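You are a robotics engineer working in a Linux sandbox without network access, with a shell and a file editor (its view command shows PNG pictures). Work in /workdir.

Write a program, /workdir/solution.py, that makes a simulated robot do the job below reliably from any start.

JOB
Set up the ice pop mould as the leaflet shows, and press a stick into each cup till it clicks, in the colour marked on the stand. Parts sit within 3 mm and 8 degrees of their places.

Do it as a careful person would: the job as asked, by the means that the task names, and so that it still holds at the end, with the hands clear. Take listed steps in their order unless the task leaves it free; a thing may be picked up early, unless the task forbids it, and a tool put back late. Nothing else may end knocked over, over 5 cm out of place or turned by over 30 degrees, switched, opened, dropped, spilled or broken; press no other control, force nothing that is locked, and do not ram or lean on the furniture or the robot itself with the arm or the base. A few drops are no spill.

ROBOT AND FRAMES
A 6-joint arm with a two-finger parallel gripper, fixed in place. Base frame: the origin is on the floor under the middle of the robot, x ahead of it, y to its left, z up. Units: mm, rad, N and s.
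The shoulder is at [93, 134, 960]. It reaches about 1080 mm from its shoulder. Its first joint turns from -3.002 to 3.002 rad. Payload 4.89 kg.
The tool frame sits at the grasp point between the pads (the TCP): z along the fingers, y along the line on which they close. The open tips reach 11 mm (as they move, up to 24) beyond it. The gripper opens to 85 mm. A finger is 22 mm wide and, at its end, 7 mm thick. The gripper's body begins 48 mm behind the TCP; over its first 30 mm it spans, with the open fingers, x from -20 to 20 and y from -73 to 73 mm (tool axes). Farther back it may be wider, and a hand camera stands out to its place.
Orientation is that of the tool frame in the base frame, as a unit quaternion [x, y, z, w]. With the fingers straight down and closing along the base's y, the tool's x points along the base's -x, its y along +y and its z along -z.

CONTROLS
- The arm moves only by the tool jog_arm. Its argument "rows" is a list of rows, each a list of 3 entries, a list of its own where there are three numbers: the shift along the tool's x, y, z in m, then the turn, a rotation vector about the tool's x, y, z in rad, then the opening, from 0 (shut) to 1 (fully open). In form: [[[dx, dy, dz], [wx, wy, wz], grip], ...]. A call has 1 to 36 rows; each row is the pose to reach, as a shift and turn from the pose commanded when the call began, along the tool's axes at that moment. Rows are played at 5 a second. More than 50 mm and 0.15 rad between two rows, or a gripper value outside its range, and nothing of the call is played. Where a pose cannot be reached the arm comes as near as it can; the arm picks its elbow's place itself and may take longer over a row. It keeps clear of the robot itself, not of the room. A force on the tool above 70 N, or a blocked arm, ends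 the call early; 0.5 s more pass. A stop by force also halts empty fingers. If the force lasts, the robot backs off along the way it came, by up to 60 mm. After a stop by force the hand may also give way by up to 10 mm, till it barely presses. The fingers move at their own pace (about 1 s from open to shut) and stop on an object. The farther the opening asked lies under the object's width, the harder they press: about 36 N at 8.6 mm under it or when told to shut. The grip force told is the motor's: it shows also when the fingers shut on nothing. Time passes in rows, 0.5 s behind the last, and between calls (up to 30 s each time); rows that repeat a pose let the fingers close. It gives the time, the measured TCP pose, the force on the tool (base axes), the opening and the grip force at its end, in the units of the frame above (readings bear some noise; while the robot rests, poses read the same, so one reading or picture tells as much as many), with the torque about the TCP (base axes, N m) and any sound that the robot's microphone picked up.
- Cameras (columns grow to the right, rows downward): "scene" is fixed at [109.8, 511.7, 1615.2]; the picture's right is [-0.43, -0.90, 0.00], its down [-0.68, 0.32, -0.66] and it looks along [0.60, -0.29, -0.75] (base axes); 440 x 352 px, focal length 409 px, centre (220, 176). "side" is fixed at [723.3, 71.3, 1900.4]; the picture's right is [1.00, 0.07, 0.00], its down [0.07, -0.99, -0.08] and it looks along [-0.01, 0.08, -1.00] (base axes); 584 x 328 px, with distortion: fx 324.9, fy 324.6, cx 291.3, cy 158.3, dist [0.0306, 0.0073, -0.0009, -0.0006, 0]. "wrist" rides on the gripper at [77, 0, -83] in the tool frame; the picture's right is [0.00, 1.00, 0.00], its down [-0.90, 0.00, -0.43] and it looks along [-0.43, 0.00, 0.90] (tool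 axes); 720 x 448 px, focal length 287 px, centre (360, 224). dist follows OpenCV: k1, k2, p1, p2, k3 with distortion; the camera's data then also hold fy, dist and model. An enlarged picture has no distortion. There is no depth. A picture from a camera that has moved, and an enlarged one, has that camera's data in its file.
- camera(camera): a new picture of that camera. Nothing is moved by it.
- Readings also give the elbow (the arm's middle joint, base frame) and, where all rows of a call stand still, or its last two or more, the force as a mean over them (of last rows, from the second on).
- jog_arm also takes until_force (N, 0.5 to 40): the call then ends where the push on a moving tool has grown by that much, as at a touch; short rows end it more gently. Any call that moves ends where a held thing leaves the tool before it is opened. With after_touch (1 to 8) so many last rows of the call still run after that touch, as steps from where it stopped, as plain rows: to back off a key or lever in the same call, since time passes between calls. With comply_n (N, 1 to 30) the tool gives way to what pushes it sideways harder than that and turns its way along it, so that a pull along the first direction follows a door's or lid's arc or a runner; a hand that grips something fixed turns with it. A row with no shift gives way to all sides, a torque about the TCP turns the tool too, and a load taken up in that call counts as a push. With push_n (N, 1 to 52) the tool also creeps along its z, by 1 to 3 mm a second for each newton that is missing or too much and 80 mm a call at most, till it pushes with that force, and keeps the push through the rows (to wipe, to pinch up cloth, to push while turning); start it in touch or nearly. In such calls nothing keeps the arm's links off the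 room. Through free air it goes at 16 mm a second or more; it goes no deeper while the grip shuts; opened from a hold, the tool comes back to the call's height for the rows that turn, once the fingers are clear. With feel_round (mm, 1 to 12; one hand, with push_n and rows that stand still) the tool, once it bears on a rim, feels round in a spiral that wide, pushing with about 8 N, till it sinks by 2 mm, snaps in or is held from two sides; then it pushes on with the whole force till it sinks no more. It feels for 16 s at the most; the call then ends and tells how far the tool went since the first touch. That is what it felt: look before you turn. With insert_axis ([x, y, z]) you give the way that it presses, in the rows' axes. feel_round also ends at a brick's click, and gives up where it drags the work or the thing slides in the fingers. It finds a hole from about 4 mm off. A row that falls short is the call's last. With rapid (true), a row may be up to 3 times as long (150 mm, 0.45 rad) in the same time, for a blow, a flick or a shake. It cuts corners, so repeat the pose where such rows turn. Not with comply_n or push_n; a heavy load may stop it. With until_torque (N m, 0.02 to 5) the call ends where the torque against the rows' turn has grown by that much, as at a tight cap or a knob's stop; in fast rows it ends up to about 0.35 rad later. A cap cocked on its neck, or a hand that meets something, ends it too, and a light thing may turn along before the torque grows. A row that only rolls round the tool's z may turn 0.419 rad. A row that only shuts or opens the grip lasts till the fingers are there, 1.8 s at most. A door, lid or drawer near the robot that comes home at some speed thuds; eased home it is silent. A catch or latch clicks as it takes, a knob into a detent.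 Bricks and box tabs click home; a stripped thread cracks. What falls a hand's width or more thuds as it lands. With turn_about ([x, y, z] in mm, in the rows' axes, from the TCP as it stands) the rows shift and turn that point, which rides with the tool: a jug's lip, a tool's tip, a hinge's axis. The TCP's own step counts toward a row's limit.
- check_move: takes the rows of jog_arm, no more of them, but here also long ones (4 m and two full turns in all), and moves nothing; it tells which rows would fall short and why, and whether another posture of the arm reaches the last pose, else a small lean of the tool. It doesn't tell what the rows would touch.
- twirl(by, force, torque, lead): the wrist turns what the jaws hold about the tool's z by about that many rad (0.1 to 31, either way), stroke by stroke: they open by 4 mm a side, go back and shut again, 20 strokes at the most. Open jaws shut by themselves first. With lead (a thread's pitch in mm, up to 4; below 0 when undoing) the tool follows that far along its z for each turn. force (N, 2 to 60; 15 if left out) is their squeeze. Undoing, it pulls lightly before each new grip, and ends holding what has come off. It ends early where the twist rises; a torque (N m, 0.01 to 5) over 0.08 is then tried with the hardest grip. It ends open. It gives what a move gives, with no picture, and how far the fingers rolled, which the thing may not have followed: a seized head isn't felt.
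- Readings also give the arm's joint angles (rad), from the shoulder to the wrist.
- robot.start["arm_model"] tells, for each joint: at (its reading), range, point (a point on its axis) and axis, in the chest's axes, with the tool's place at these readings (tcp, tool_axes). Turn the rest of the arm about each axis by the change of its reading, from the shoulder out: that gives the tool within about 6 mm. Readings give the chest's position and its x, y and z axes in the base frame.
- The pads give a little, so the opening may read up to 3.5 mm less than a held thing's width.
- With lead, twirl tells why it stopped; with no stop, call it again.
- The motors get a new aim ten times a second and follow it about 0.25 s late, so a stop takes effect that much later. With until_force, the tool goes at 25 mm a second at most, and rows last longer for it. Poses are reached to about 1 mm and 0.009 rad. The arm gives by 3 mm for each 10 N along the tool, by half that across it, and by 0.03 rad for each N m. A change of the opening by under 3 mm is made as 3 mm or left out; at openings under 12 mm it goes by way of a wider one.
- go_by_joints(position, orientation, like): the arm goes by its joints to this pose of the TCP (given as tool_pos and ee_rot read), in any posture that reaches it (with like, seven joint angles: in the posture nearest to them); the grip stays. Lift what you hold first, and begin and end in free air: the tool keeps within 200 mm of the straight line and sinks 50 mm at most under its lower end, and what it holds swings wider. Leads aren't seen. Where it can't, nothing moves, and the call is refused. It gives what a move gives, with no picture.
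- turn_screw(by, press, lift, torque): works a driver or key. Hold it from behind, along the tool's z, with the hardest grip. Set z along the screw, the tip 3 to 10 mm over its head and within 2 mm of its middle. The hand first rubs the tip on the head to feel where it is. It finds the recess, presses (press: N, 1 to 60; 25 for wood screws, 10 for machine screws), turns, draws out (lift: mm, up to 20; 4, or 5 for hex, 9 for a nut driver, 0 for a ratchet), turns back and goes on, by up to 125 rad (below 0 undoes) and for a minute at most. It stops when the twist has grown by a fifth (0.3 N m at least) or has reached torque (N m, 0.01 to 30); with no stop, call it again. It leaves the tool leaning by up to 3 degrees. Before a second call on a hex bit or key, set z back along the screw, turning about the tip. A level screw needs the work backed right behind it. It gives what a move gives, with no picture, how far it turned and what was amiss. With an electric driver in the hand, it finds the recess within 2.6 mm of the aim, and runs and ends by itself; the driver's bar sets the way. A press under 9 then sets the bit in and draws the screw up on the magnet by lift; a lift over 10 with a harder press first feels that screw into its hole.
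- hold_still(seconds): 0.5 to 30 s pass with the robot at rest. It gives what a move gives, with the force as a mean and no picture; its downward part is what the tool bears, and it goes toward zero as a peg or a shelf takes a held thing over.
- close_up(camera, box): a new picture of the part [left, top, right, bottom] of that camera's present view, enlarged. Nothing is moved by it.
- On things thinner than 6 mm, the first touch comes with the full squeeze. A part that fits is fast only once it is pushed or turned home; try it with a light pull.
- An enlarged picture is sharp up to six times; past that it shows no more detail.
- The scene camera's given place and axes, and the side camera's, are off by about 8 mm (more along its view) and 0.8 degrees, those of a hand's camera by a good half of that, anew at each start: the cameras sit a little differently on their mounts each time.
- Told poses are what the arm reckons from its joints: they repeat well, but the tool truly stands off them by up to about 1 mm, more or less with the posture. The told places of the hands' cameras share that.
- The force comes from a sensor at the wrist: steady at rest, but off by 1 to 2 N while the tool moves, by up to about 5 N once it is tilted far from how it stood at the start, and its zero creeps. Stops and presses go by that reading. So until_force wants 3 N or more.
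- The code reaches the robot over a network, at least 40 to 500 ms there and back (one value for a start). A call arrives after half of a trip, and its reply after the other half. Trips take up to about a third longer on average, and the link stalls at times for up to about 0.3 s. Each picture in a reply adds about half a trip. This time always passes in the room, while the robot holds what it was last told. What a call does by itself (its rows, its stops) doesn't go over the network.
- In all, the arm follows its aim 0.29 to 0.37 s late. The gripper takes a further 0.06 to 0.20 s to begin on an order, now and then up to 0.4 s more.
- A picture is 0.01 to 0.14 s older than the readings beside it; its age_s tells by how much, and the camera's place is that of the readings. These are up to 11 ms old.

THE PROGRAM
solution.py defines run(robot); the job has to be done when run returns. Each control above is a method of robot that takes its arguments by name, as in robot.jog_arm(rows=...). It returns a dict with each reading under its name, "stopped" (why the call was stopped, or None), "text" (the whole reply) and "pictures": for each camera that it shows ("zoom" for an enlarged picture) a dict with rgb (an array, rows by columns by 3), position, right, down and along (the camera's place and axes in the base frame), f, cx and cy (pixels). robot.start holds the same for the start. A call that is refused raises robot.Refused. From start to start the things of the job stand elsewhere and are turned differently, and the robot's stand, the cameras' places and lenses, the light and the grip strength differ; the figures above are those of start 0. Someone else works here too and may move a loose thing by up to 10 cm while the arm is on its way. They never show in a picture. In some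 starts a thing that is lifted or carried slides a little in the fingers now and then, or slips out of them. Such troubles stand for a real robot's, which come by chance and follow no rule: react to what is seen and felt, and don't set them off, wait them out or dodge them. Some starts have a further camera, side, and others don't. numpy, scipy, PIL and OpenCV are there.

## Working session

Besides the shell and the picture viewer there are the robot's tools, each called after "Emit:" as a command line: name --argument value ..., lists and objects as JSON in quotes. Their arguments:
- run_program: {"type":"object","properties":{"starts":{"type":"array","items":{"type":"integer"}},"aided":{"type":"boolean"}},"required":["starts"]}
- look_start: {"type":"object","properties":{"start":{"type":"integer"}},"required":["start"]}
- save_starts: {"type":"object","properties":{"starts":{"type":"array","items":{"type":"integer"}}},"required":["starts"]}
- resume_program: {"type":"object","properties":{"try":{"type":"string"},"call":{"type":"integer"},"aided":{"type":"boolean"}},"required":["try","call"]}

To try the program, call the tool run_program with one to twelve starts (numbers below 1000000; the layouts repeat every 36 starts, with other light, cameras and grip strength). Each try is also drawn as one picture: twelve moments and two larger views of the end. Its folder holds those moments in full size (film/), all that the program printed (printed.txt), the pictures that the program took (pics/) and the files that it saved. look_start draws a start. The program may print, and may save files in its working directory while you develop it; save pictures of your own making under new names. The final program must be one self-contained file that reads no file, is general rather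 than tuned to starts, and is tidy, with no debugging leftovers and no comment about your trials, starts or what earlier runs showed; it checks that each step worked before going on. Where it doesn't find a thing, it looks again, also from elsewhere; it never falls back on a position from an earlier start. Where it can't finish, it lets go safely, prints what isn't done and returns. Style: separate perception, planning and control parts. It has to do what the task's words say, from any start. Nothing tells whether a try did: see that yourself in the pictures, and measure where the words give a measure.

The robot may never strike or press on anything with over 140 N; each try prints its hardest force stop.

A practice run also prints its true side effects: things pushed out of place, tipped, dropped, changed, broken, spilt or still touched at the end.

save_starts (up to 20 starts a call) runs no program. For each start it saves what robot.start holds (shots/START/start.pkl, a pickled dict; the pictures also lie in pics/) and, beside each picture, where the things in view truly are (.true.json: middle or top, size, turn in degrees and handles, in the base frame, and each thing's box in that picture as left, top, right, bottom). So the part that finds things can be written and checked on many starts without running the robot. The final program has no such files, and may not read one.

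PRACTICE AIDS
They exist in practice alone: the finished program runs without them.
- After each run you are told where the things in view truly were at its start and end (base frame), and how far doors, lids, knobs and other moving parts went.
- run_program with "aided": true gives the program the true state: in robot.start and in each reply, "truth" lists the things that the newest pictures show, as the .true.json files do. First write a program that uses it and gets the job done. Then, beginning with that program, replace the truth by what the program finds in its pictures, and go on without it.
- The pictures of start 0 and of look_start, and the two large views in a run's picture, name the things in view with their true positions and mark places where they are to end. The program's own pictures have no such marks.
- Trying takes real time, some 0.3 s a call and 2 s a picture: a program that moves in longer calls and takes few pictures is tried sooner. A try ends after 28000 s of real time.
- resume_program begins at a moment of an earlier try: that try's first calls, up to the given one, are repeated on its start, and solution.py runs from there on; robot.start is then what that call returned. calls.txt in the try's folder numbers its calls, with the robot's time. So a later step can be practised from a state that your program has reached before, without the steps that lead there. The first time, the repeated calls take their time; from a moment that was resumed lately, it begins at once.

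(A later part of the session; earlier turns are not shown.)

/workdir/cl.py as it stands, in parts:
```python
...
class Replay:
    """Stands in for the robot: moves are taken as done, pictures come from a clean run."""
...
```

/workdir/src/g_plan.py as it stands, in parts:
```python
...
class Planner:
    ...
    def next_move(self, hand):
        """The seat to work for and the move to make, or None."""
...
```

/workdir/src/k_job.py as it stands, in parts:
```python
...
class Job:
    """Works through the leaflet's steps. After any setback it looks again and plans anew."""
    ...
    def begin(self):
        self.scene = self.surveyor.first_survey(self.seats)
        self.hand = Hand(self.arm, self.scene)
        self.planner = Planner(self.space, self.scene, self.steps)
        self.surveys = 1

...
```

Emit:
run_program --starts '[15,16,17,18,19,20,21,22,23,24,25,26]' --aided true

```text
start 15: the program ran to its end; ended at 1931 s after 663 calls; force stops 0; side effects: none; picture: runs/041_start15/film.png
truly, at the start (base frame, mm): blue rail middle [619.0, 358.0, 766.0], turned -45.0 degrees; blue rail middle [938.0, 40.0, 766.0], turned -45.0 degrees; mould cup middle [368.0, 291.0, 781.0], turned 155.0 degrees; mould cup middle [452.0, 216.0, 781.0], turned -31.0 degrees; mould cup middle [796.0, 291.0, 781.0], turned 177.0 degrees; mould cup middle [397.0, 364.0, 756.0], turned -145.0 degrees; mould cup middle [503.0, 455.0, 781.0], turned -50.0 degrees; mould cup middle [846.0, 207.0, 781.0], turned 81.0 degrees; red pop stick middle [983.0, -122.0, 762.0], turned -130.0 degrees; yellow pop stick middle [673.0, -15.0, 763.0], turned 54.0 degrees; green pop stick middle [843.0, -189.0, 763.0], turned -129.0 degrees; red pop stick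 middle [940.0, -71.0, 804.0], turned -45.0 degrees; yellow pop stick middle [849.0, 21.0, 804.0], turned -45.0 degrees; green pop stick middle [941.0, -174.0, 759.0], turned -3.0 degrees
truly, at the end (base frame, mm): blue rail middle [730.0, 149.0, 828.0], turned -45.0 degrees; blue rail middle [685.0, 104.0, 828.0], turned -45.0 degrees; mould cup middle [770.0, 110.0, 804.0], turned 91.0 degrees; mould cup middle [690.0, 189.0, 804.0], turned -12.0 degrees; mould cup middle [724.0, 65.0, 804.0], turned -25.0 degrees; mould cup middle [685.0, 104.0, 804.0], turned 41.0 degrees; mould cup middle [646.0, 143.0, 804.0], turned -82.0 degrees; mould cup middle [729.0, 150.0, 804.0], turned 59.0 degrees; red pop stick middle [646.0, 143.0, 833.0], turned 135.0 degrees; yellow pop stick middle [685.0, 104.0, 833.0], turned -45.0 degrees; green pop stick middle [725.0, 65.0, 834.0], turned 135.0 degrees; red pop stick middle [690.0, 189.0, 834.0], turned -44.0 degrees; yellow pop stick middle [730.0, 149.0, 834.0], turned -45.0 degrees; green pop stick middle [770.0, 110.0, 833.0], turned 135.0 degrees; mould stand middle [707.0, 127.0, 794.0], turned -45.0 degrees
back left cup: DROPPED
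back middle cup: DROPPED
back right cup: DROPPED
front middle cup: DROPPED
front middle cup: the cup is not seen in the fingers
front right cup: DROPPED
back right stick: DROPPED
front left stick: the stick cannot be put down as it is held
LEFT []

start 16: the program ran to its end; ended at 1972 s after 600 calls; force stops 0; side effects: none; picture: runs/041_start16/film.png
truly, at the start (base frame, mm): blue rail middle [655.0, 322.0, 766.0], turned -45.0 degrees; blue rail middle [973.0, 4.0, 766.0], turned -45.0 degrees; mould cup middle [456.0, 264.0, 781.0], turned -145.0 degrees; mould cup middle [588.0, 282.0, 790.0], turned 127.0 degrees; mould cup middle [742.0, 343.0, 781.0], turned -157.0 degrees; mould cup middle [487.0, 192.0, 756.0], turned -44.0 degrees; mould cup middle [479.0, 363.0, 781.0], turned 15.0 degrees; mould cup middle [513.0, 122.0, 781.0], turned 171.0 degrees; red pop stick middle [930.0, -60.0, 804.0], turned -45.0 degrees; yellow pop stick middle [776.0, -125.0, 763.0], turned 53.0 degrees; green pop stick middle [1033.0, -175.0, 763.0], turned 8.0 degrees; red pop stick middle [890.0, -212.0, 763.0], turned 88.0 degrees; yellow pop stick middle [621.0, 20.0, 763.0], turned 145.0 degrees; green pop stick middle [1056.0, -132.0, 762.0], turned -24.0 degrees; folded orange t-shirt middle [252.0, 551.0, 771.0], turned -44.0 degrees; folded orange t-shirt middle [248.0, 553.0, 750.0], turned -46.0 degrees
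truly, at the end (base frame, mm): blue rail middle [764.0, 114.0, 828.0], turned -45.0 degrees; blue rail middle [719.0, 69.0, 828.0], turned 135.0 degrees; mould cup middle [758.0, 30.0, 804.0], turned 7.0 degrees; mould cup middle [725.0, 153.0, 804.0], turned 115.0 degrees; mould cup middle [764.0, 114.0, 804.0], turned -120.0 degrees; mould cup middle [719.0, 68.0, 804.0], turned -90.0 degrees; mould cup middle [803.0, 74.0, 804.0], turned 25.0 degrees; mould cup middle [679.0, 108.0, 804.0], turned 124.0 degrees; red pop stick middle [725.0, 154.0, 833.0], turned -46.0 degrees; yellow pop stick middle [719.0, 68.0, 834.0], turned -47.0 degrees; green pop stick middle [802.0, 75.0, 834.0], turned -45.0 degrees; red pop stick middle [678.0, 109.0, 834.0], turned 134.0 degrees; yellow pop stick middle [765.0, 114.0, 834.0], turned -46.0 degrees; green pop stick middle [758.0, 29.0, 833.0], turned 135.0 degrees; mould stand middle [742.0, 92.0, 794.0], turned -45.0 degrees; mould board middle [767.0, 117.0, 775.0], turned -45.0 degrees
back right cup: DROPPED
front left cup: DROPPED
front right cup: DROPPED
back left stick: DROPPED
LEFT []

start 17: the program ran to its end; ended at 1587 s after 548 calls; force stops 0; side effects: none; picture: runs/041_start17/film.png
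truly, at the start (base frame, mm): blue rail middle [655.0, 464.0, 766.0], turned -45.0 degrees; blue rail middle [973.0, 146.0, 766.0], turned -45.0 degrees; mould cup middle [499.0, 308.0, 781.0], turned -109.0 degrees; mould cup middle [521.0, 542.0, 781.0], turned 34.0 degrees; mould cup middle [915.0, 287.0, 781.0], turned -139.0 degrees; mould cup middle [422.0, 467.0, 781.0], turned 62.0 degrees; mould cup middle [453.0, 361.0, 781.0], turned 112.0 degrees; mould cup middle [584.0, 191.0, 781.0], turned 147.0 degrees; red pop stick middle [975.0, 37.0, 804.0], turned -102.0 degrees; yellow pop stick middle [835.0, 78.0, 804.0], turned -45.0 degrees; green pop stick middle [863.0, -90.0, 763.0], turned 56.0 degrees; red pop stick middle [999.0, -43.0, 763.0], turned -48.0 degrees; yellow pop stick middle [884.0, 127.0, 804.0], turned -45.0 degrees; green pop stick middle [821.0, -10.0, 763.0], turned -114.0 degrees
truly, at the end (base frame, mm): blue rail middle [765.0, 256.0, 828.0], turned -45.0 degrees; blue rail middle [719.0, 211.0, 828.0], turned -45.0 degrees; mould cup middle [725.0, 296.0, 804.0], turned -142.0 degrees; mould cup middle [803.0, 217.0, 804.0], turned -39.0 degrees; mould cup middle [718.0, 211.0, 804.0], turned -105.0 degrees; mould cup middle [680.0, 250.0, 804.0], turned 12.0 degrees; mould cup middle [765.0, 257.0, 804.0], turned 83.0 degrees; mould cup middle [757.0, 172.0, 804.0], turned -28.0 degrees; red pop stick middle [726.0, 295.0, 834.0], turned -44.0 degrees; yellow pop stick middle [719.0, 211.0, 833.0], turned -45.0 degrees; green pop stick middle [757.0, 172.0, 833.0], turned 135.0 degrees; red pop stick middle [680.0, 250.0, 834.0], turned 135.0 degrees; yellow pop stick middle [765.0, 257.0, 834.0], turned -45.0 degrees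; green pop stick middle [803.0, 217.0, 833.0], turned 135.0 degrees
back left cup: DROPPED
front middle cup: DROPPED
front right cup: DROPPED
front right cup: the move was cut short
front left stick: DROPPED
LEFT []

start 18: the program did not end by itself; ended at 1146 s after 384 calls; force stops 0; side effects: none; picture: runs/041_start18/film.png
truly, at the start (base frame, mm): blue rail middle [655.0, 464.0, 766.0], turned -45.0 degrees; blue rail middle [973.0, 146.0, 766.0], turned -45.0 degrees; mould cup middle [504.0, 540.0, 781.0], turned -159.0 degrees; mould cup middle [399.0, 399.0, 781.0], turned -15.0 degrees; mould cup middle [858.0, 273.0, 790.0], turned 12.0 degrees; mould cup middle [453.0, 493.0, 781.0], turned -161.0 degrees; mould cup middle [496.0, 425.0, 790.0], turned 71.0 degrees; mould cup middle [604.0, 327.0, 790.0], turned -128.0 degrees; red pop stick middle [904.0, 56.0, 799.0], turned 153.0 degrees; yellow pop stick middle [710.0, 102.0, 763.0], turned -63.0 degrees; green pop stick middle [967.0, 12.0, 804.0], turned -56.0 degrees; red pop stick middle [842.0, -61.0, 763.0], turned 76.0 degrees; yellow pop stick middle [776.0, 38.0, 762.0], turned -9.0 degrees; green pop stick middle [1052.0, -7.0, 762.0], turned -38.0 degrees; mould stand middle [742.0, 233.0, 794.0], turned -45.0 degrees; mould board middle [767.0, 258.0, 775.0], turned -45.0 degrees
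truly, at the end (base frame, mm): blue rail middle [731.0, 288.0, 828.0], turned -45.0 degrees; blue rail middle [686.0, 243.0, 828.0], turned -45.0 degrees; mould cup middle [646.0, 282.0, 804.0], turned 170.0 degrees; mould cup middle [771.0, 248.0, 804.0], turned -89.0 degrees; mould cup middle [726.0, 203.0, 855.0], turned 43.0 degrees; mould cup middle [726.0, 203.0, 804.0], turned -135.0 degrees; mould cup middle [732.0, 288.0, 804.0], turned 67.0 degrees; mould cup middle [691.0, 327.0, 804.0], turned -115.0 degrees; red pop stick middle [771.0, 248.0, 835.0], turned 168.0 degrees; yellow pop stick middle [710.0, 102.0, 763.0], turned -63.0 degrees; green pop stick middle [932.0, 45.0, 804.0], turned -56.0 degrees; red pop stick middle [842.0, -61.0, 763.0], turned 76.0 degrees; yellow pop stick middle [776.0, 36.0, 762.0], turned -1.0 degrees; green pop stick middle [1052.0, -7.0, 762.0], turned -38.0 degrees; mould board middle [733.0, 291.0, 775.0], turned -45.0 degrees; mould stand middle [708.0, 266.0, 794.0], turned -45.0 degrees
back right cup: DROPPED
front middle cup: DROPPED
front middle cup: the cup does not go into its place
front middle cup: no way is found to bring a part there
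back left stick: DROPPED
back right cup: the move was cut short

start 19: the program ran to its end; ended at 2645 s after 859 calls; force stops 0; side effects: none; picture: runs/041_start19/film.png
truly, at the start (base frame, mm): blue rail middle [725.0, 393.0, 766.0], turned -45.0 degrees; blue rail middle [1044.0, 75.0, 766.0], turned -45.0 degrees; mould cup middle [491.0, 407.0, 781.0], turned 64.0 degrees; mould cup middle [553.0, 232.0, 781.0], turned -25.0 degrees; mould cup middle [698.0, 262.0, 790.0], turned 155.0 degrees; mould cup middle [519.0, 303.0, 756.0], turned -51.0 degrees; mould cup middle [593.0, 369.0, 790.0], turned 134.0 degrees; mould cup middle [677.0, 139.0, 781.0], turned -147.0 degrees; red pop stick middle [1101.0, 115.0, 763.0], turned 110.0 degrees; yellow pop stick middle [836.0, -23.0, 763.0], turned 112.0 degrees; green pop stick middle [986.0, -167.0, 763.0], turned 39.0 degrees; red pop stick middle [911.0, -109.0, 763.0], turned 154.0 degrees; yellow pop stick middle [752.0, 47.0, 763.0], turned 29.0 degrees; green pop stick middle [1065.0, -57.0, 804.0], turned -106.0 degrees; mould stand middle [813.0, 163.0, 794.0], turned -45.0 degrees
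truly, at the end (base frame, mm): blue rail middle [835.0, 185.0, 828.0], turned -45.0 degrees; blue rail middle [791.0, 140.0, 828.0], turned -45.0 degrees; mould cup middle [875.0, 146.0, 804.0], turned 23.0 degrees; mould cup middle [752.0, 179.0, 804.0], turned 3.0 degrees; mould cup middle [791.0, 141.0, 804.0], turned -112.0 degrees; mould cup middle [829.0, 101.0, 804.0], turned -36.0 degrees; mould cup middle [835.0, 185.0, 804.0], turned 64.0 degrees; mould cup middle [795.0, 225.0, 804.0], turned -118.0 degrees; red pop stick middle [752.0, 180.0, 834.0], turned -45.0 degrees; yellow pop stick middle [792.0, 140.0, 833.0], turned 135.0 degrees; green pop stick middle [875.0, 146.0, 834.0], turned 135.0 degrees; red pop stick middle [794.0, 225.0, 834.0], turned 137.0 degrees; yellow pop stick middle [835.0, 184.0, 834.0], turned -44.0 degrees; green pop stick middle [829.0, 101.0, 834.0], turned 135.0 degrees; mould stand middle [813.0, 163.0, 794.0], turned -45.0 degrees; mould board middle [838.0, 188.0, 775.0], turned -45.0 degrees
front rail: the rail slipped out
back left cup: DROPPED
back middle cup: DROPPED
front middle cup: a cup is not where it was seen
front middle cup: DROPPED
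front middle cup: the cup is not seen in the fingers
back left stick: DROPPED
back middle stick: DROPPED
back right stick: the move was cut short
back right stick: the move was cut short
front middle stick: the move was cut short
front right stick: DROPPED
LEFT []

start 20: the program ran to its end; ended at 1858 s after 602 calls; force stops 0; side effects: none; picture: runs/041_start20/film.png
truly, at the start (base frame, mm): blue rail middle [549.0, 358.0, 766.0], turned -45.0 degrees; blue rail middle [867.0, 40.0, 766.0], turned -45.0 degrees; mould cup middle [294.0, 306.0, 781.0], turned 20.0 degrees; mould cup middle [436.0, 266.0, 790.0], turned -45.0 degrees; mould cup middle [386.0, 180.0, 781.0], turned -158.0 degrees; mould cup middle [449.0, 340.0, 790.0], turned -23.0 degrees; mould cup middle [379.0, 397.0, 781.0], turned -13.0 degrees; mould cup middle [690.0, 304.0, 781.0], turned -23.0 degrees; red pop stick middle [952.0, 67.0, 763.0], turned 172.0 degrees; yellow pop stick middle [729.0, -27.0, 804.0], turned -45.0 degrees; green pop stick middle [967.0, -173.0, 763.0], turned 119.0 degrees; red pop stick middle [733.0, -152.0, 763.0], turned -61.0 degrees; yellow pop stick middle [659.0, -80.0, 763.0], turned -85.0 degrees; green pop stick middle [826.0, -174.0, 763.0], turned -146.0 degrees
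truly, at the end (base frame, mm): blue rail middle [659.0, 149.0, 828.0], turned -45.0 degrees; blue rail middle [614.0, 104.0, 828.0], turned 135.0 degrees; mould cup middle [614.0, 103.0, 804.0], turned -68.0 degrees; mould cup middle [658.0, 149.0, 804.0], turned -41.0 degrees; mould cup middle [574.0, 142.0, 804.0], turned -152.0 degrees; mould cup middle [699.0, 108.0, 804.0], turned -63.0 degrees; mould cup middle [654.0, 63.0, 804.0], turned -90.0 degrees; mould cup middle [620.0, 189.0, 804.0], turned -44.0 degrees; red pop stick middle [574.0, 143.0, 834.0], turned 135.0 degrees; yellow pop stick middle [614.0, 102.0, 833.0], turned 135.0 degrees; green pop stick middle [700.0, 107.0, 834.0], turned 136.0 degrees; red pop stick middle [619.0, 190.0, 833.0], turned 135.0 degrees; yellow pop stick middle [658.0, 149.0, 834.0], turned 136.0 degrees; green pop stick middle [654.0, 63.0, 833.0], turned -45.0 degrees; mould stand middle [637.0, 127.0, 794.0], turned -45.0 degrees
front left cup: DROPPED
front middle cup: DROPPED
back middle stick: DROPPED
back middle stick: the move was cut short
back right stick: DROPPED
front middle stick: DROPPED
front right stick: the stick is not seen in the fingers
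LEFT []

start 21: the program ran to its end; ended at 1555 s after 529 calls; force stops 0; side effects: none; picture: runs/041_start21/film.png
truly, at the start (base frame, mm): blue rail middle [619.0, 429.0, 766.0], turned -45.0 degrees; blue rail middle [938.0, 110.0, 766.0], turned -45.0 degrees; mould cup middle [445.0, 507.0, 781.0], turned -26.0 degrees; mould cup middle [480.0, 442.0, 790.0], turned -142.0 degrees; mould cup middle [506.0, 225.0, 781.0], turned 153.0 degrees; mould cup middle [381.0, 395.0, 781.0], turned 73.0 degrees; mould cup middle [501.0, 353.0, 790.0], turned 115.0 degrees; mould cup middle [819.0, 315.0, 781.0], turned 42.0 degrees; red pop stick middle [1010.0, -20.0, 763.0], turned 26.0 degrees; yellow pop stick middle [760.0, -3.0, 763.0], turned 101.0 degrees; green pop stick middle [888.0, -139.0, 763.0], turned -65.0 degrees; red pop stick middle [955.0, 233.0, 763.0], turned 91.0 degrees; yellow pop stick middle [632.0, 86.0, 763.0], turned -129.0 degrees; green pop stick middle [816.0, -62.0, 763.0], turned 100.0 degrees
truly, at the end (base frame, mm): blue rail middle [730.0, 220.0, 828.0], turned -45.0 degrees; blue rail middle [685.0, 176.0, 828.0], turned 135.0 degrees; mould cup middle [725.0, 136.0, 804.0], turned 72.0 degrees; mould cup middle [771.0, 181.0, 804.0], turned 139.0 degrees; mould cup middle [689.0, 259.0, 804.0], turned 173.0 degrees; mould cup middle [646.0, 215.0, 804.0], turned 33.0 degrees; mould cup middle [731.0, 220.0, 804.0], turned 113.0 degrees; mould cup middle [685.0, 176.0, 804.0], turned -19.0 degrees; red pop stick middle [647.0, 214.0, 834.0], turned -44.0 degrees; yellow pop stick middle [686.0, 175.0, 833.0], turned -45.0 degrees; green pop stick middle [770.0, 182.0, 833.0], turned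 136.0 degrees; red pop stick middle [690.0, 259.0, 833.0], turned -43.0 degrees; yellow pop stick middle [731.0, 220.0, 834.0], turned -45.0 degrees; green pop stick middle [726.0, 136.0, 834.0], turned -45.0 degrees; mould stand middle [707.0, 198.0, 794.0], turned -45.0 degrees; orange t-shirt middle [486.0, 742.0, 777.0], its own corners (two of the hem, then the upper outer ends) [[430.0, 687.0, 742.0], [474.0, 746.0, 741.0], [587.0, 711.0, 741.0], [390.0, 763.0, 741.0]], the middle of its top edge [555.0, 792.0, 745.0], 19% lying open
front middle cup: DROPPED
back right stick: DROPPED
front left stick: DROPPED
front middle stick: DROPPED
front right stick: DROPPED
LEFT []

start 22: the program ran to its end; ended at 2127 s after 718 calls; force stops 0; side effects: none; picture: runs/041_start22/film.png
truly, at the start (base frame, mm): blue rail middle [655.0, 464.0, 766.0], turned -45.0 degrees; blue rail middle [973.0, 146.0, 766.0], turned -45.0 degrees; mould cup middle [462.0, 354.0, 781.0], turned 73.0 degrees; mould cup middle [502.0, 557.0, 781.0], turned -55.0 degrees; mould cup middle [568.0, 326.0, 790.0], turned -51.0 degrees; mould cup middle [602.0, 410.0, 790.0], turned 82.0 degrees; mould cup middle [434.0, 484.0, 781.0], turned -38.0 degrees; mould cup middle [604.0, 219.0, 781.0], turned 77.0 degrees; red pop stick middle [985.0, 225.0, 763.0], turned -68.0 degrees; yellow pop stick middle [642.0, 165.0, 763.0], turned -29.0 degrees; green pop stick middle [1057.0, 157.0, 763.0], turned -53.0 degrees; red pop stick middle [976.0, 35.0, 804.0], turned -45.0 degrees; yellow pop stick middle [884.0, 127.0, 804.0], turned -45.0 degrees; green pop stick middle [832.0, 8.0, 763.0], turned 143.0 degrees; mould stand middle [742.0, 233.0, 794.0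], turned -45.0 degrees; mould board middle [767.0, 258.0, 775.0], turned -45.0 degrees
truly, at the end (base frame, mm): blue rail middle [764.0, 256.0, 828.0], turned -45.0 degrees; blue rail middle [719.0, 211.0, 828.0], turned -45.0 degrees; mould cup middle [678.0, 250.0, 804.0], turned 99.0 degrees; mould cup middle [804.0, 216.0, 804.0], turned 5.0 degrees; mould cup middle [725.0, 296.0, 804.0], turned -54.0 degrees; mould cup middle [720.0, 211.0, 804.0], turned 171.0 degrees; mould cup middle [758.0, 172.0, 804.0], turned 4.0 degrees; mould cup middle [763.0, 256.0, 804.0], turned 115.0 degrees; red pop stick middle [678.0, 250.0, 834.0], turned -45.0 degrees; yellow pop stick middle [720.0, 211.0, 834.0], turned -45.0 degrees; green pop stick middle [758.0, 172.0, 833.0], turned 135.0 degrees; red pop stick middle [726.0, 295.0, 834.0], turned -45.0 degrees; yellow pop stick middle [764.0, 256.0, 834.0], turned -45.0 degrees; green pop stick middle [804.0, 215.0, 834.0], turned 134.0 degrees
back left cup: DROPPED
back middle cup: DROPPED
back right cup: DROPPED
front left cup: DROPPED
front middle cup: DROPPED
front right cup: DROPPED
front right cup: the move was cut short
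back right stick: DROPPED
front left stick: DROPPED
front right stick: the move was cut short
LEFT []

start 23: the program did not end by itself; ended at 696 s after 274 calls; force stops 0; side effects: none; picture: runs/041_start23/film.png
truly, at the start (base frame, mm): blue rail middle [725.0, 393.0, 766.0], turned -45.0 degrees; blue rail middle [1044.0, 75.0, 766.0], turned -45.0 degrees; mould cup middle [574.0, 372.0, 790.0], turned 74.0 degrees; mould cup middle [523.0, 447.0, 781.0], turned 69.0 degrees; mould cup middle [610.0, 183.0, 781.0], turned -88.0 degrees; mould cup middle [523.0, 258.0, 781.0], turned -126.0 degrees; mould cup middle [605.0, 294.0, 790.0], turned -150.0 degrees; mould cup middle [801.0, 427.0, 781.0], turned -12.0 degrees; red pop stick middle [890.0, -94.0, 763.0], turned 106.0 degrees; yellow pop stick middle [863.0, -34.0, 762.0], turned -34.0 degrees; green pop stick middle [1023.0, 197.0, 763.0], turned -59.0 degrees; red pop stick middle [1088.0, 126.0, 763.0], turned 122.0 degrees; yellow pop stick middle [955.0, 57.0, 804.0], turned -45.0 degrees; green pop stick middle [947.0, -157.0, 763.0], turned -84.0 degrees; folded orange t-shirt middle [322.0, 622.0, 771.0], turned -44.0 degrees; folded orange t-shirt middle [319.0, 623.0, 750.0], turned -46.0 degrees
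truly, at the end (base frame, mm): blue rail middle [836.0, 185.0, 828.0], turned -45.0 degrees; blue rail middle [791.0, 140.0, 828.0], turned -45.0 degrees; mould cup middle [752.0, 179.0, 804.0], turned 15.0 degrees; mould cup middle [831.0, 100.0, 804.0], turned 46.0 degrees; mould cup middle [836.0, 185.0, 804.0], turned -139.0 degrees; mould cup middle [876.0, 145.0, 804.0], turned -83.0 degrees; mould cup middle [797.0, 224.0, 804.0], turned -129.0 degrees; mould cup middle [801.0, 427.0, 781.0], turned -12.0 degrees; red pop stick middle [890.0, -94.0, 763.0], turned 106.0 degrees; yellow pop stick middle [863.0, -34.0, 762.0], turned -34.0 degrees; green pop stick middle [1023.0, 197.0, 763.0], turned -59.0 degrees; red pop stick middle [1088.0, 126.0, 763.0], turned 122.0 degrees; yellow pop stick middle [955.0, 57.0, 804.0], turned -45.0 degrees; green pop stick middle [947.0, -157.0, 763.0], turned -84.0 degrees; mould stand middle [813.0, 163.0, 794.0], turned -45.0 degrees; mould board middle [838.0, 188.0, 775.0], turned -45.0 degrees
back left cup: DROPPED
front left cup: DROPPED
front middle cup: a cup did not come up
front middle cup: DROPPED

start 24: the program ran to its end; ended at 1409 s after 462 calls; force stops 0; side effects: none; picture: runs/041_start24/film.png
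truly, at the start (base frame, mm): blue rail middle [725.0, 323.0, 766.0], turned -45.0 degrees; blue rail middle [1044.0, 4.0, 766.0], turned -45.0 degrees; mould cup middle [490.0, 243.0, 781.0], turned -70.0 degrees; mould cup middle [532.0, 372.0, 781.0], turned 72.0 degrees; mould cup middle [913.0, 155.0, 790.0], turned 137.0 degrees; mould cup middle [566.0, 177.0, 781.0], turned -125.0 degrees; mould cup middle [607.0, 418.0, 781.0], turned -54.0 degrees; mould cup middle [711.0, 230.0, 790.0], turned -45.0 degrees; red pop stick middle [1095.0, 48.0, 763.0], turned -57.0 degrees; yellow pop stick middle [931.0, -37.0, 799.0], turned 61.0 degrees; green pop stick middle [1043.0, -208.0, 763.0], turned -126.0 degrees; red pop stick middle [977.0, -196.0, 763.0], turned -43.0 degrees; yellow pop stick middle [846.0, -132.0, 763.0], turned -142.0 degrees; green pop stick middle [952.0, -109.0, 804.0], turned -45.0 degrees; folded orange t-shirt middle [322.0, 552.0, 771.0], turned -44.0 degrees; folded orange t-shirt middle [319.0, 553.0, 750.0], turned -46.0 degrees
truly, at the end (base frame, mm): blue rail middle [836.0, 114.0, 828.0], turned -45.0 degrees; blue rail middle [791.0, 69.0, 828.0], turned 135.0 degrees; mould cup middle [837.0, 114.0, 804.0], turned -29.0 degrees; mould cup middle [786.0, -96.0, 756.0], turned 155.0 degrees; mould cup middle [751.0, 108.0, 804.0], turned 109.0 degrees; mould cup middle [796.0, 154.0, 804.0], turned -96.0 degrees; mould cup middle [875.0, 75.0, 804.0], turned -113.0 degrees; mould cup middle [791.0, 68.0, 804.0], turned -24.0 degrees; red pop stick middle [795.0, 154.0, 834.0], turned 135.0 degrees; yellow pop stick middle [838.0, 114.0, 833.0], turned 135.0 degrees; green pop stick middle [1043.0, -208.0, 763.0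], turned -126.0 degrees; red pop stick middle [750.0, 109.0, 834.0], turned 135.0 degrees; yellow pop stick middle [1164.0, 144.0, 763.0], turned -76.0 degrees; green pop stick middle [876.0, 74.0, 834.0], turned -45.0 degrees; mould board middle [838.0, 117.0, 775.0], turned -45.0 degrees; mould stand middle [813.0, 92.0, 794.0], turned -45.0 degrees
back left cup: DROPPED
front left cup: DROPPED
front right cup: no way is found to bring a part there
back left stick: DROPPED
front middle stick: DROPPED
front middle stick: no way is found to bring a part there
LEFT ['front right cup', 'front middle stick', 'front right stick']

start 25: the program ran to its end; ended at 1941 s after 617 calls; force stops 0; side effects: none; picture: runs/041_start25/film.png
truly, at the start (base frame, mm): blue rail middle [725.0, 393.0, 766.0], turned -45.0 degrees; blue rail middle [1044.0, 75.0, 766.0], turned -45.0 degrees; mould cup middle [590.0, 299.0, 790.0], turned -139.0 degrees; mould cup middle [509.0, 383.0, 781.0], turned 48.0 degrees; mould cup middle [874.0, 366.0, 781.0], turned -64.0 degrees; mould cup middle [586.0, 456.0, 781.0], turned -142.0 degrees; mould cup middle [547.0, 247.0, 781.0], turned -156.0 degrees; mould cup middle [649.0, 272.0, 790.0], turned 172.0 degrees; red pop stick middle [952.0, -37.0, 804.0], turned -137.0 degrees; yellow pop stick middle [836.0, -45.0, 763.0], turned 174.0 degrees; green pop stick middle [1022.0, -213.0, 763.0], turned 62.0 degrees; red pop stick middle [1117.0, 205.0, 763.0], turned 177.0 degrees; yellow pop stick middle [955.0, 57.0, 804.0], turned -45.0 degrees; green pop stick middle [953.0, -163.0, 763.0], turned 57.0 degrees
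truly, at the end (base frame, mm): blue rail middle [836.0, 185.0, 828.0], turned -45.0 degrees; blue rail middle [791.0, 139.0, 828.0], turned -45.0 degrees; mould cup middle [797.0, 224.0, 804.0], turned -178.0 degrees; mould cup middle [752.0, 179.0, 804.0], turned 25.0 degrees; mould cup middle [830.0, 101.0, 804.0], turned 80.0 degrees; mould cup middle [876.0, 146.0, 804.0], turned -169.0 degrees; mould cup middle [837.0, 185.0, 804.0], turned 146.0 degrees; mould cup middle [792.0, 139.0, 804.0], turned -93.0 degrees; red pop stick middle [797.0, 224.0, 834.0], turned -45.0 degrees; yellow pop stick middle [791.0, 139.0, 833.0], turned 135.0 degrees; green pop stick middle [877.0, 145.0, 834.0], turned -45.0 degrees; red pop stick middle [752.0, 178.0, 834.0], turned -45.0 degrees; yellow pop stick middle [838.0, 184.0, 834.0], turned -45.0 degrees; green pop stick middle [830.0, 101.0, 834.0], turned -45.0 degrees; mould board middle [838.0, 187.0, 775.0], turned -45.0 degrees; mould stand middle [813.0, 163.0, 794.0], turned -45.0 degrees
back left cup: DROPPED
front middle cup: DROPPED
front middle cup: the cup is not seen in the fingers
front right cup: DROPPED
front middle cup: the cup is not seen in the fingers
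back right stick: DROPPED
LEFT []

start 26: the program ran to its end; ended at 1542 s after 524 calls; force stops 0; side effects: none; picture: runs/041_start26/film.png
truly, at the start (base frame, mm): blue rail middle [690.0, 429.0, 766.0], turned -45.0 degrees; blue rail middle [1008.0, 110.0, 766.0], turned -45.0 degrees; mould cup middle [472.0, 457.0, 781.0], turned 43.0 degrees; mould cup middle [509.0, 305.0, 781.0], turned -33.0 degrees; mould cup middle [645.0, 174.0, 781.0], turned -32.0 degrees; mould cup middle [589.0, 404.0, 790.0], turned 29.0 degrees; mould cup middle [433.0, 406.0, 781.0], turned 7.0 degrees; mould cup middle [841.0, 402.0, 781.0], turned 97.0 degrees; red pop stick middle [964.0, -129.0, 763.0], turned -36.0 degrees; yellow pop stick middle [870.0, 43.0, 804.0], turned -45.0 degrees; green pop stick middle [1063.0, -40.0, 763.0], turned 0.0 degrees; red pop stick middle [858.0, -64.0, 763.0], turned 41.0 degrees; yellow pop stick middle [919.0, 92.0, 804.0], turned -45.0 degrees; green pop stick middle [982.0, 233.0, 763.0], turned 140.0 degrees; folded orange t-shirt middle [287.0, 658.0, 771.0], turned -44.0 degrees; folded orange t-shirt middle [284.0, 659.0, 750.0], turned -46.0 degrees
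truly, at the end (base frame, mm): blue rail middle [800.0, 221.0, 828.0], turned -45.0 degrees; blue rail middle [756.0, 175.0, 828.0], turned -45.0 degrees; mould cup middle [716.0, 213.0, 804.0], turned 31.0 degrees; mould cup middle [838.0, 181.0, 804.0], turned -9.0 degrees; mould cup middle [759.0, 260.0, 804.0], turned 57.0 degrees; mould cup middle [800.0, 220.0, 804.0], turned -13.0 degrees; mould cup middle [756.0, 175.0, 804.0], turned -24.0 degrees; mould cup middle [797.0, 136.0, 804.0], turned -9.0 degrees; red pop stick middle [715.0, 214.0, 833.0], turned 136.0 degrees; yellow pop stick middle [757.0, 175.0, 834.0], turned -45.0 degrees; green pop stick middle [796.0, 136.0, 834.0], turned -44.0 degrees; red pop stick middle [760.0, 259.0, 834.0], turned -46.0 degrees; yellow pop stick middle [801.0, 220.0, 834.0], turned -44.0 degrees; green pop stick middle [839.0, 180.0, 834.0], turned -45.0 degrees; mould board middle [803.0, 223.0, 775.0], turned -45.0 degrees; mould stand middle [778.0, 198.0, 794.0], turned -45.0 degrees
back right cup: DROPPED
back right stick: DROPPED
front left stick: the move was cut short
front right stick: DROPPED
LEFT []
```

```bash
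cd /workdir; for s in 18 23; do echo "== $s"; ls runs/041_start$s | tr '\n' ' '; tail -3 runs/041_start$s/printed.txt; tail -3 runs/041_start$s/calls.txt; grep -v "^\[[0-9]*\]       " runs/041_start$s/dev.log | tail -12 | cut -c1-200; done; free -m; nproc
```

```text
== 18
calls.txt dev.log film film.png pics printed.txt solution.py front middle cup: no way is found to bring a part there
back left stick: DROPPED
back right cup: the move was cut short
382 1140.3 s jog_arm
383 1142.5 s jog_arm
384 1145.9 s jog_arm
[374]    confirm False cup white [ 59.5 -25.  118.4] yaw -61.0 tilt 3.5 head -124 moved [0. 0. 0. 0. 0. 0.] edges 0.30/818 share 0.68/5.59
[374]    confirm False cup white [-393.9  430.4  102.1] yaw -64.3 tilt 144.9 head -101 moved [0. 0. 0. 0. 0. 0.] edges 0.37/447 share 0.91/2.50
[374]    confirm False cup white [-393.9  430.4  102.1] yaw -64.3 tilt 144.9 head -101 moved [0. 0. 0. 0. 0. 0.] edges 0.42/418 share 0.88/2.50
[374] SURVEY 10 views; marks ['red', 'yellow', 'green'] seated 6 loose 6 board [ 0. -0.] yaw -0.0
[374] NO MOVE
[374] ADVANCE SLIDE [-48.   0.   0.] hold (190, 25.5, 71.0) lean 0 op 54
[375]     jog 3 {} t 1121.0 [214.9 -92.9 353.7] F [-0.3 -2.1  2. ] op 54.2 ff 0.0 
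[377]     jog 6 {'until_force': 5.0} t 1128.5 [189.9  24.9  79.5] F [-0.4 -0.4  0.5] op 54.2 ff 0.0 
[378]     jog 3 {} t 1130.9 [189.8  25.4  79.7] F [0.9 1.6 0.2] op 40.2 ff 34.7 
[380]     jog 16 {'until_force': 35.0} t 1136.5 [147.6  23.3  79.8] F [11.4 -2.6  0. ] op 40.2 ff 35.2 
[381]     jog 4 {'until_force': 35.0} t 1138.7 [141.8  24.3  80.2] F [12.5 -3.7  0.8] op 40.2 ff 34.4 
[383]     jog 3 {} t 1142.5 [141.9  24.3  80.1] F [-0.4 -0.4  0.3] op 53.8 ff 0.0 
== 23
calls.txt dev.log film film.png pics printed.txt solution.py front left cup: DROPPED
front middle cup: a cup did not come up
front middle cup: DROPPED
272 690.7 s jog_arm
273 692.8 s jog_arm
274 695.9 s jog_arm
[261]     jog 3 {} t 665.6 [-214.4  -93.5  353.1] F [ 0.5  0.4 -0.7] op 53.1 ff 0.0 
[263]    confirm True cup white [-104.1   51.5   93.6] yaw -32.2 tilt 0.1 head -136 moved [-0.1 -0.3 -0.2 -0.2  0.   0. ] edges 0.85/149 share 0.80/1.00
[265]     jog 6 {'until_force': 5.0} t 675.2 [-103.6   51.7  187.9] F [-0.4 -0.  -0.2] op 53.1 ff 0.0 
[266]     jog 3 {} t 677.1 [-103.6   51.7  188.1] F [-0.5  0.1 -0.1] op 38.9 ff 18.5 
[267]     jog 7 {'until_force': 10.0} t 679.8 [-103.6   51.7  227.8] F [-0.1 -0.3 -1.2] op 38.9 ff 18.3 
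[268]    confirm True cup white [-104.    51.3  133.4] yaw -32.2 tilt 0.1 head 72 moved [-0.3 -0.2  0.3 -0.2  0.3 -0. ] edges 0.78/136 share 0.77/0.94
[270]    confirm True cup white [ 55.7 -32.3 108.8] yaw -45.2 tilt 0.3 head -104 moved [-0.2  0.1  0.1  0.   0.1 -0. ] edges 0.94/136 share 0.92/1.00
[270]    mould True [0.5 0.6 9.8] yaw 0.01
[270]    follow [0.5 0.5 9.7]
[270]    hover:  tool [ 56.3 -31.8 121.2] part [ 56.5 -31.6  26.6] lean 0 grip [-0.  -0.6 94.5] slant 0.5 off [ 1.3  0.6  0.2  0.  -0.3 -0.2]
[272]     jog 19 {'until_force': 5.0} t 690.7 [ 57.6 -31.6 119.6] F [-0.4 -0.4 -0.3] op 38.9 ff 17.9 
[273]     jog 3 {} t 692.8 [ 57.7 -31.7 118.8] F [-0.1  0.1 -0.1] op 47.9 ff 0.1 
               total        used        free      shared  buff/cache   available
Mem:            3984         354        3639          13         229        3629
Swap:              0           0           0
2
```

```bash
cd /workdir; for s in 18 24; do echo "== $s"; grep -E "DROP |ADVANCE|FALLBACK|NO MOVE|SETBACK|SURVEY" runs/041_start$s/dev.log | grep -v "SETBACK DROPPED" | sed -e 's/ t [0-9.]* cpu/ cpu/; s/ADVANCE //; s/ head [-0-9]*//; s/marks.*seated/seated/; s/ cost.*//' | cut -c1-130 | tail -n +9; done
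```

```text
== 18
[121] back right cup cpu 77 | cup white [-141.5  124.6    9.5] yaw 132.2 tilt 0.2 -> ToSeat 
[137] front left cup cpu 82 | cup white [-384.6   48.2    0.8] yaw 76.0 tilt 0.1 -> ToSeat 
[153] front middle cup cpu 88 | cup white [-387.7  -20.7    1. ] yaw -101.4 tilt 0.2 -> ToSeat 
[162] DROP front middle cup row 21 [  0.3 -31.7 108.5]
[184] SURVEY 10 views; seated 6 loose 7 board [-0.1  0. ] yaw -0.1
[184] front middle cup cpu 110 | cup white [ 54.2 110.2   9.3] yaw -93.6 tilt 0.2 -> ToSeat 
[212] SETBACK the cup does not go into its place
[213] SETBACK the move was cut short
[234] SURVEY 10 views; seated 6 loose 7 board [-0. -0.] yaw -0.0
[234] front right cup cpu 134 | cup white [-27.9 -38.3 120.9] yaw 157.8 tilt 90.6 -> ToSeat 
[250] NO MOVE
[272] SURVEY 10 views; seated 7 loose 6 board [ 0.1 -0.1] yaw -0.0
[272] NO MOVE
[293] SURVEY 10 views; seated 7 loose 6 board [0.  0.1] yaw -0.1
[293] NO MOVE
[315] SURVEY 10 views; seated 7 loose 6 board [0.1 0.2] yaw -0.1
[315] NO MOVE
[315] back left stick cpu 227 | stick red [239.5 -10.6  72.1] yaw 22.0 tilt 0.9 -> ToSeat 
[324] DROP back left stick row 9 [  1.1  35.6 186.5]
[343] SURVEY 9 views; seated 6 loose 8 board [ 0.1 -0.2] yaw -0.0
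[343] back right cup cpu 267 | cup white [ 56.  -32.4  75. ] yaw -61.1 tilt 0.8 -> ToParking 
[353] SETBACK the move was cut short
[374] SURVEY 10 views; seated 6 loose 6 board [ 0. -0.] yaw -0.0
[374] NO MOVE
[374] SLIDE [-48.   0.   0.] hold (190, 25.5, 71.0) lean 0 op 54
== 24
[122] back right cup cpu 69 | cup white [-376.2   84.6    1.1] yaw -61.2 tilt 0.3 -> ToSeat 
[139] front left cup cpu 75 | cup white [-396.9   -1.5    1.4] yaw -3.6 tilt 0.4 -> ToSeat 
[149] DROP front left cup row 19 [-55.5 -32.2 108.7]
[168] SURVEY 9 views; seated 5 loose 9 board [-0.1 -0.2] yaw 0.0
[168] front left cup cpu 92 | cup white [ 26.  115.4   9.7] yaw -15.6 tilt 0.3 -> ToSeat 
[184] front middle cup cpu 96 | cup white [-160.2  265.    13.7] yaw -13.4 tilt 85.0 -> ToSeat 
[200] NO MOVE
[221] SURVEY 10 views; seated 7 loose 7 board [-0.2  0.2] yaw -0.0
[221] NO MOVE
[244] SURVEY 10 views; seated 7 loose 6 board [-0.3  0.2] yaw -0.0
[244] NO MOVE
[265] SURVEY 9 views; seated 7 loose 6 board [-0.2 -0.2] yaw 0.0
[265] NO MOVE
[265] back left stick cpu 174 | stick red [241.  166.9  19.3] yaw 151.6 tilt 107.2 -> ToParking stem
[274] DROP back left stick row 15 [-180.9  122.    77.3]
[298] SURVEY 10 views; seated 7 loose 6 board [-0.2 -0.1] yaw -0.0
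[298] back left stick cpu 217 | stick red [-150.8  125.3   29.5] yaw 176.7 tilt 106.8 -> ToSeat 
[317] back middle stick cpu 220 | stick yellow [175.1  -7.8  71.9] yaw 109.0 tilt 0.4 -> ToSeat 
[336] back right stick cpu 223 | stick green [239.6 -43.2  76.9] yaw 2.9 tilt 1.3 -> ToSeat 
[354] front left stick cpu 228 | stick red [330.8 -87.1  19.9] yaw 176.3 tilt 106.7 -> ToParking stem
[371] front left stick cpu 232 | stick red [-400.    25.8   18.3] yaw -176.6 tilt 107.4 -> ToSeat 
[389] front middle stick cpu 238 | stick yellow [ 179.9 -145.5   20.7] yaw 78.2 tilt 106.9 -> ToSeat 
[398] DROP front middle stick row 18 [ 68.5 147.2 249. ]
[418] SURVEY 9 views; seated 11 loose 2 board [-0.2  0.1] yaw -0.0
[418] NO MOVE
[439] SURVEY 10 views; seated 11 loose 2 board [-0.1  0.2] yaw -0.0
[439] NO MOVE
[462] SURVEY 10 views; seated 11 loose 2 board [-0.1  0.1] yaw -0.0
[462] NO MOVE
```

```bash
cd /workdir; dmesg 2>/dev/null | tail -5; cat /sys/fs/cgroup/memory.events /sys/fs/cgroup/memory.max /sys/fs/cgroup/memory.peak 2>/dev/null | tr '\n' ' '; echo; for r in runs/041_*; do echo $r $(stat -c '%y' $r/dev.log | cut -c12-19) $(stat -c '%y' $r/pics/000_scene.png | cut -c12-19) $(du -m $r/rec.pkl 2>/dev/null| cut -f1); done; grep -E "^\[(184|234|221|168|418)\]" runs/041_start18/dev.log | grep -v stick | cut -c1-170; echo; grep -E "^\[(168|221|244|418)\]" runs/041_start24/dev.log | grep -E "cup|yellow" | cut -c1-170
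cat > /tmp/mem.py <<'EOF'
exec(open('/workdir/cl.py').read())
import resource
rss=lambda: resource.getrusage(resource.RUSAGE_SELF).ru_maxrss/1024
r=Replay('038_start136'); job=Job(r); print('loaded',rss()); job.begin(); print('surveyed',rss()); job.planner.next_move(job.arm.pose); print('planned',rss())
EOF
OMP_NUM_THREADS=1 python3 /tmp/mem.py
```

```text
runs/041_start15 01:44:38 00:00:00 110
runs/041_start16 01:44:06 00:00:00 75
runs/041_start17 01:37:48 00:00:00 82
runs/041_start18 01:28:26 00:00:00
runs/041_start19 01:58:19 00:00:00 127
runs/041_start20 01:43:46 00:00:00 104
runs/041_start21 01:38:02 00:00:00 79
runs/041_start22 01:47:51 00:00:00 119
runs/041_start23 01:08:28 00:00:00
runs/041_start24 01:36:04 00:00:00 72
runs/041_start25 01:44:09 00:00:00 94
runs/041_start26 01:38:07 00:00:00 76
[184]    mould True [0.3 0.1 9.4] yaw 0.05
[184]    confirm False cup white [-388.   -20.9   40.1] yaw -101.3 tilt 0.3 head 133 moved [0. 0. 0. 0. 0. 0.] edges 0.01/632 share 0.00/3.97
[184]    confirm False cup white [-388.   -20.9   40.1] yaw -101.3 tilt 0.3 head 133 moved [0. 0. 0. 0. 0. 0.] edges 0.03/326 share 0.00/4.00
[184] SURVEY 10 views; marks ['red', 'yellow', 'green'] seated 6 loose 7 board [-0.1  0. ] yaw -0.1
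[184]       cup white [ 54.2 110.2   9.3] yaw -93.6 tilt 0.2 head 134
[184] ADVANCE front middle cup t 464.6 cpu 110 | cup white [ 54.2 110.2   9.3] yaw -93.6 tilt 0.2 head 134 -> ToSeat  cost 0.5+2.6 w 39/54 slant 10 lean 10/10
[234]    mould True [0.  0.3 9.3] yaw -0.06
[234]    confirm False cup white [ 0.  32.3 23.3] yaw -0.1 tilt 0.1 head 93 moved [0. 0. 0. 0. 0. 0.] edges 0.52/683 share 0.97/3.25
[234]    confirm False cup white [ -1.2 -30.9 111.8] yaw -119.9 tilt 0.4 head 0 moved [0. 0. 0. 0. 0. 0.] edges 0.10/885 share 0.37/5.88
[234] SURVEY 10 views; marks ['red', 'yellow', 'green'] seated 6 loose 7 board [-0. -0.] yaw -0.0
[234]       cup white [-27.9 -38.3 120.9] yaw 157.8 tilt 90.6 head 68
[234] ADVANCE front right cup t 585.3 cpu 134 | cup white [-27.9 -38.3 120.9] yaw 157.8 tilt 90.6 head 68 -> ToSeat  cost 3.8+5.8 w 39/54 slant 70 lean 21/70

[168]    confirm False cup white [-397.    -0.9   40.9] yaw -3.6 tilt 0.4 head 154 moved [0. 0. 0. 0. 0. 0.] edges 0.00/534 share 0.01/3.66
[168]    confirm False cup white [-397.    -0.9   40.9] yaw -3.6 tilt 0.4 head 154 moved [0. 0. 0. 0. 0. 0.] edges 0.00/523 share 0.01/3.72
[168] SURVEY 9 views; marks ['red', 'yellow', 'green'] seated 5 loose 9 board [-0.1 -0.2] yaw 0.0
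[168]       stick yellow [175.3  -7.9  72.3] yaw 106.2 tilt 0.5 head -74
[168]       stick yellow [ 180.2 -146.    20.9] yaw 74.8 tilt 107.0 head -97
[168]       cup white [ 26.  115.4   9.7] yaw -15.6 tilt 0.3 head -139
[168]       cup white [-160.2  265.    13.7] yaw -13.4 tilt 85.0 head -88
[168]       cup white [-388.9  460.3   81.4] yaw -102.1 tilt 142.3 head -106
[168] ADVANCE front left cup t 448.3 cpu 92 | cup white [ 26.  115.4   9.7] yaw -15.6 tilt 0.3 head -139 -> ToSeat  cost 0.6+2.6 w 39/54 slant 10 lean 10/10
[221] SURVEY 10 views; marks ['red', 'yellow', 'green'] seated 7 loose 7 board [-0.2  0.2] yaw -0.0
[221]       stick yellow [175.2  -7.7  71.9] yaw 106.8 tilt 0.2 head 29
[221]       stick yellow [ 180.  -145.5   20.9] yaw 77.6 tilt 106.9 head -97
[221]       cup white [-389.7  459.9   81. ] yaw -102.2 tilt 144.0 head -107
[244]    confirm False cup white [-389.7  459.9   81. ] yaw -102.2 tilt 144.0 head -107 moved [0. 0. 0. 0. 0. 0.] edges 0.53/415 share 0.96/2.84
[244]    confirm False cup white [-389.7  459.9   81. ] yaw -102.2 tilt 144.0 head -107 moved [0. 0. 0. 0. 0. 0.] edges 0.53/415 share 0.93/2.88
[244] SURVEY 10 views; marks ['red', 'yellow', 'green'] seated 7 loose 6 board [-0.3  0.2] yaw -0.0
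[244]       stick yellow [175.1  -7.7  72. ] yaw 107.4 tilt 0.2 head 72
[244]       stick yellow [ 180.1 -145.6   20.3] yaw 70.8 tilt 106.8 head -97
[418]    confirm False stick yellow [ 179.8 -144.3   59.3] yaw 81.4 tilt 107.1 head -97 moved [0. 0. 0. 0. 0. 0.] edges 0.00/1096 share 0.00/6.86
[418]    confirm False stick yellow [ 179.8 -144.3   59.3] yaw 81.4 tilt 107.1 head -97 moved [0. 0. 0. 0. 0. 0.] edges 0.01/1076 share 0.00/6.86
[418] SURVEY 9 views; marks ['red', 'yellow', 'green'] seated 11 loose 2 board [-0.2  0.1] yaw -0.0
[418]       stick yellow [205.3 276.1  19.6] yaw -31.7 tilt 110.5 head -125
loaded 188.5703125
surveyed 491.6328125
planned 583.140625
```

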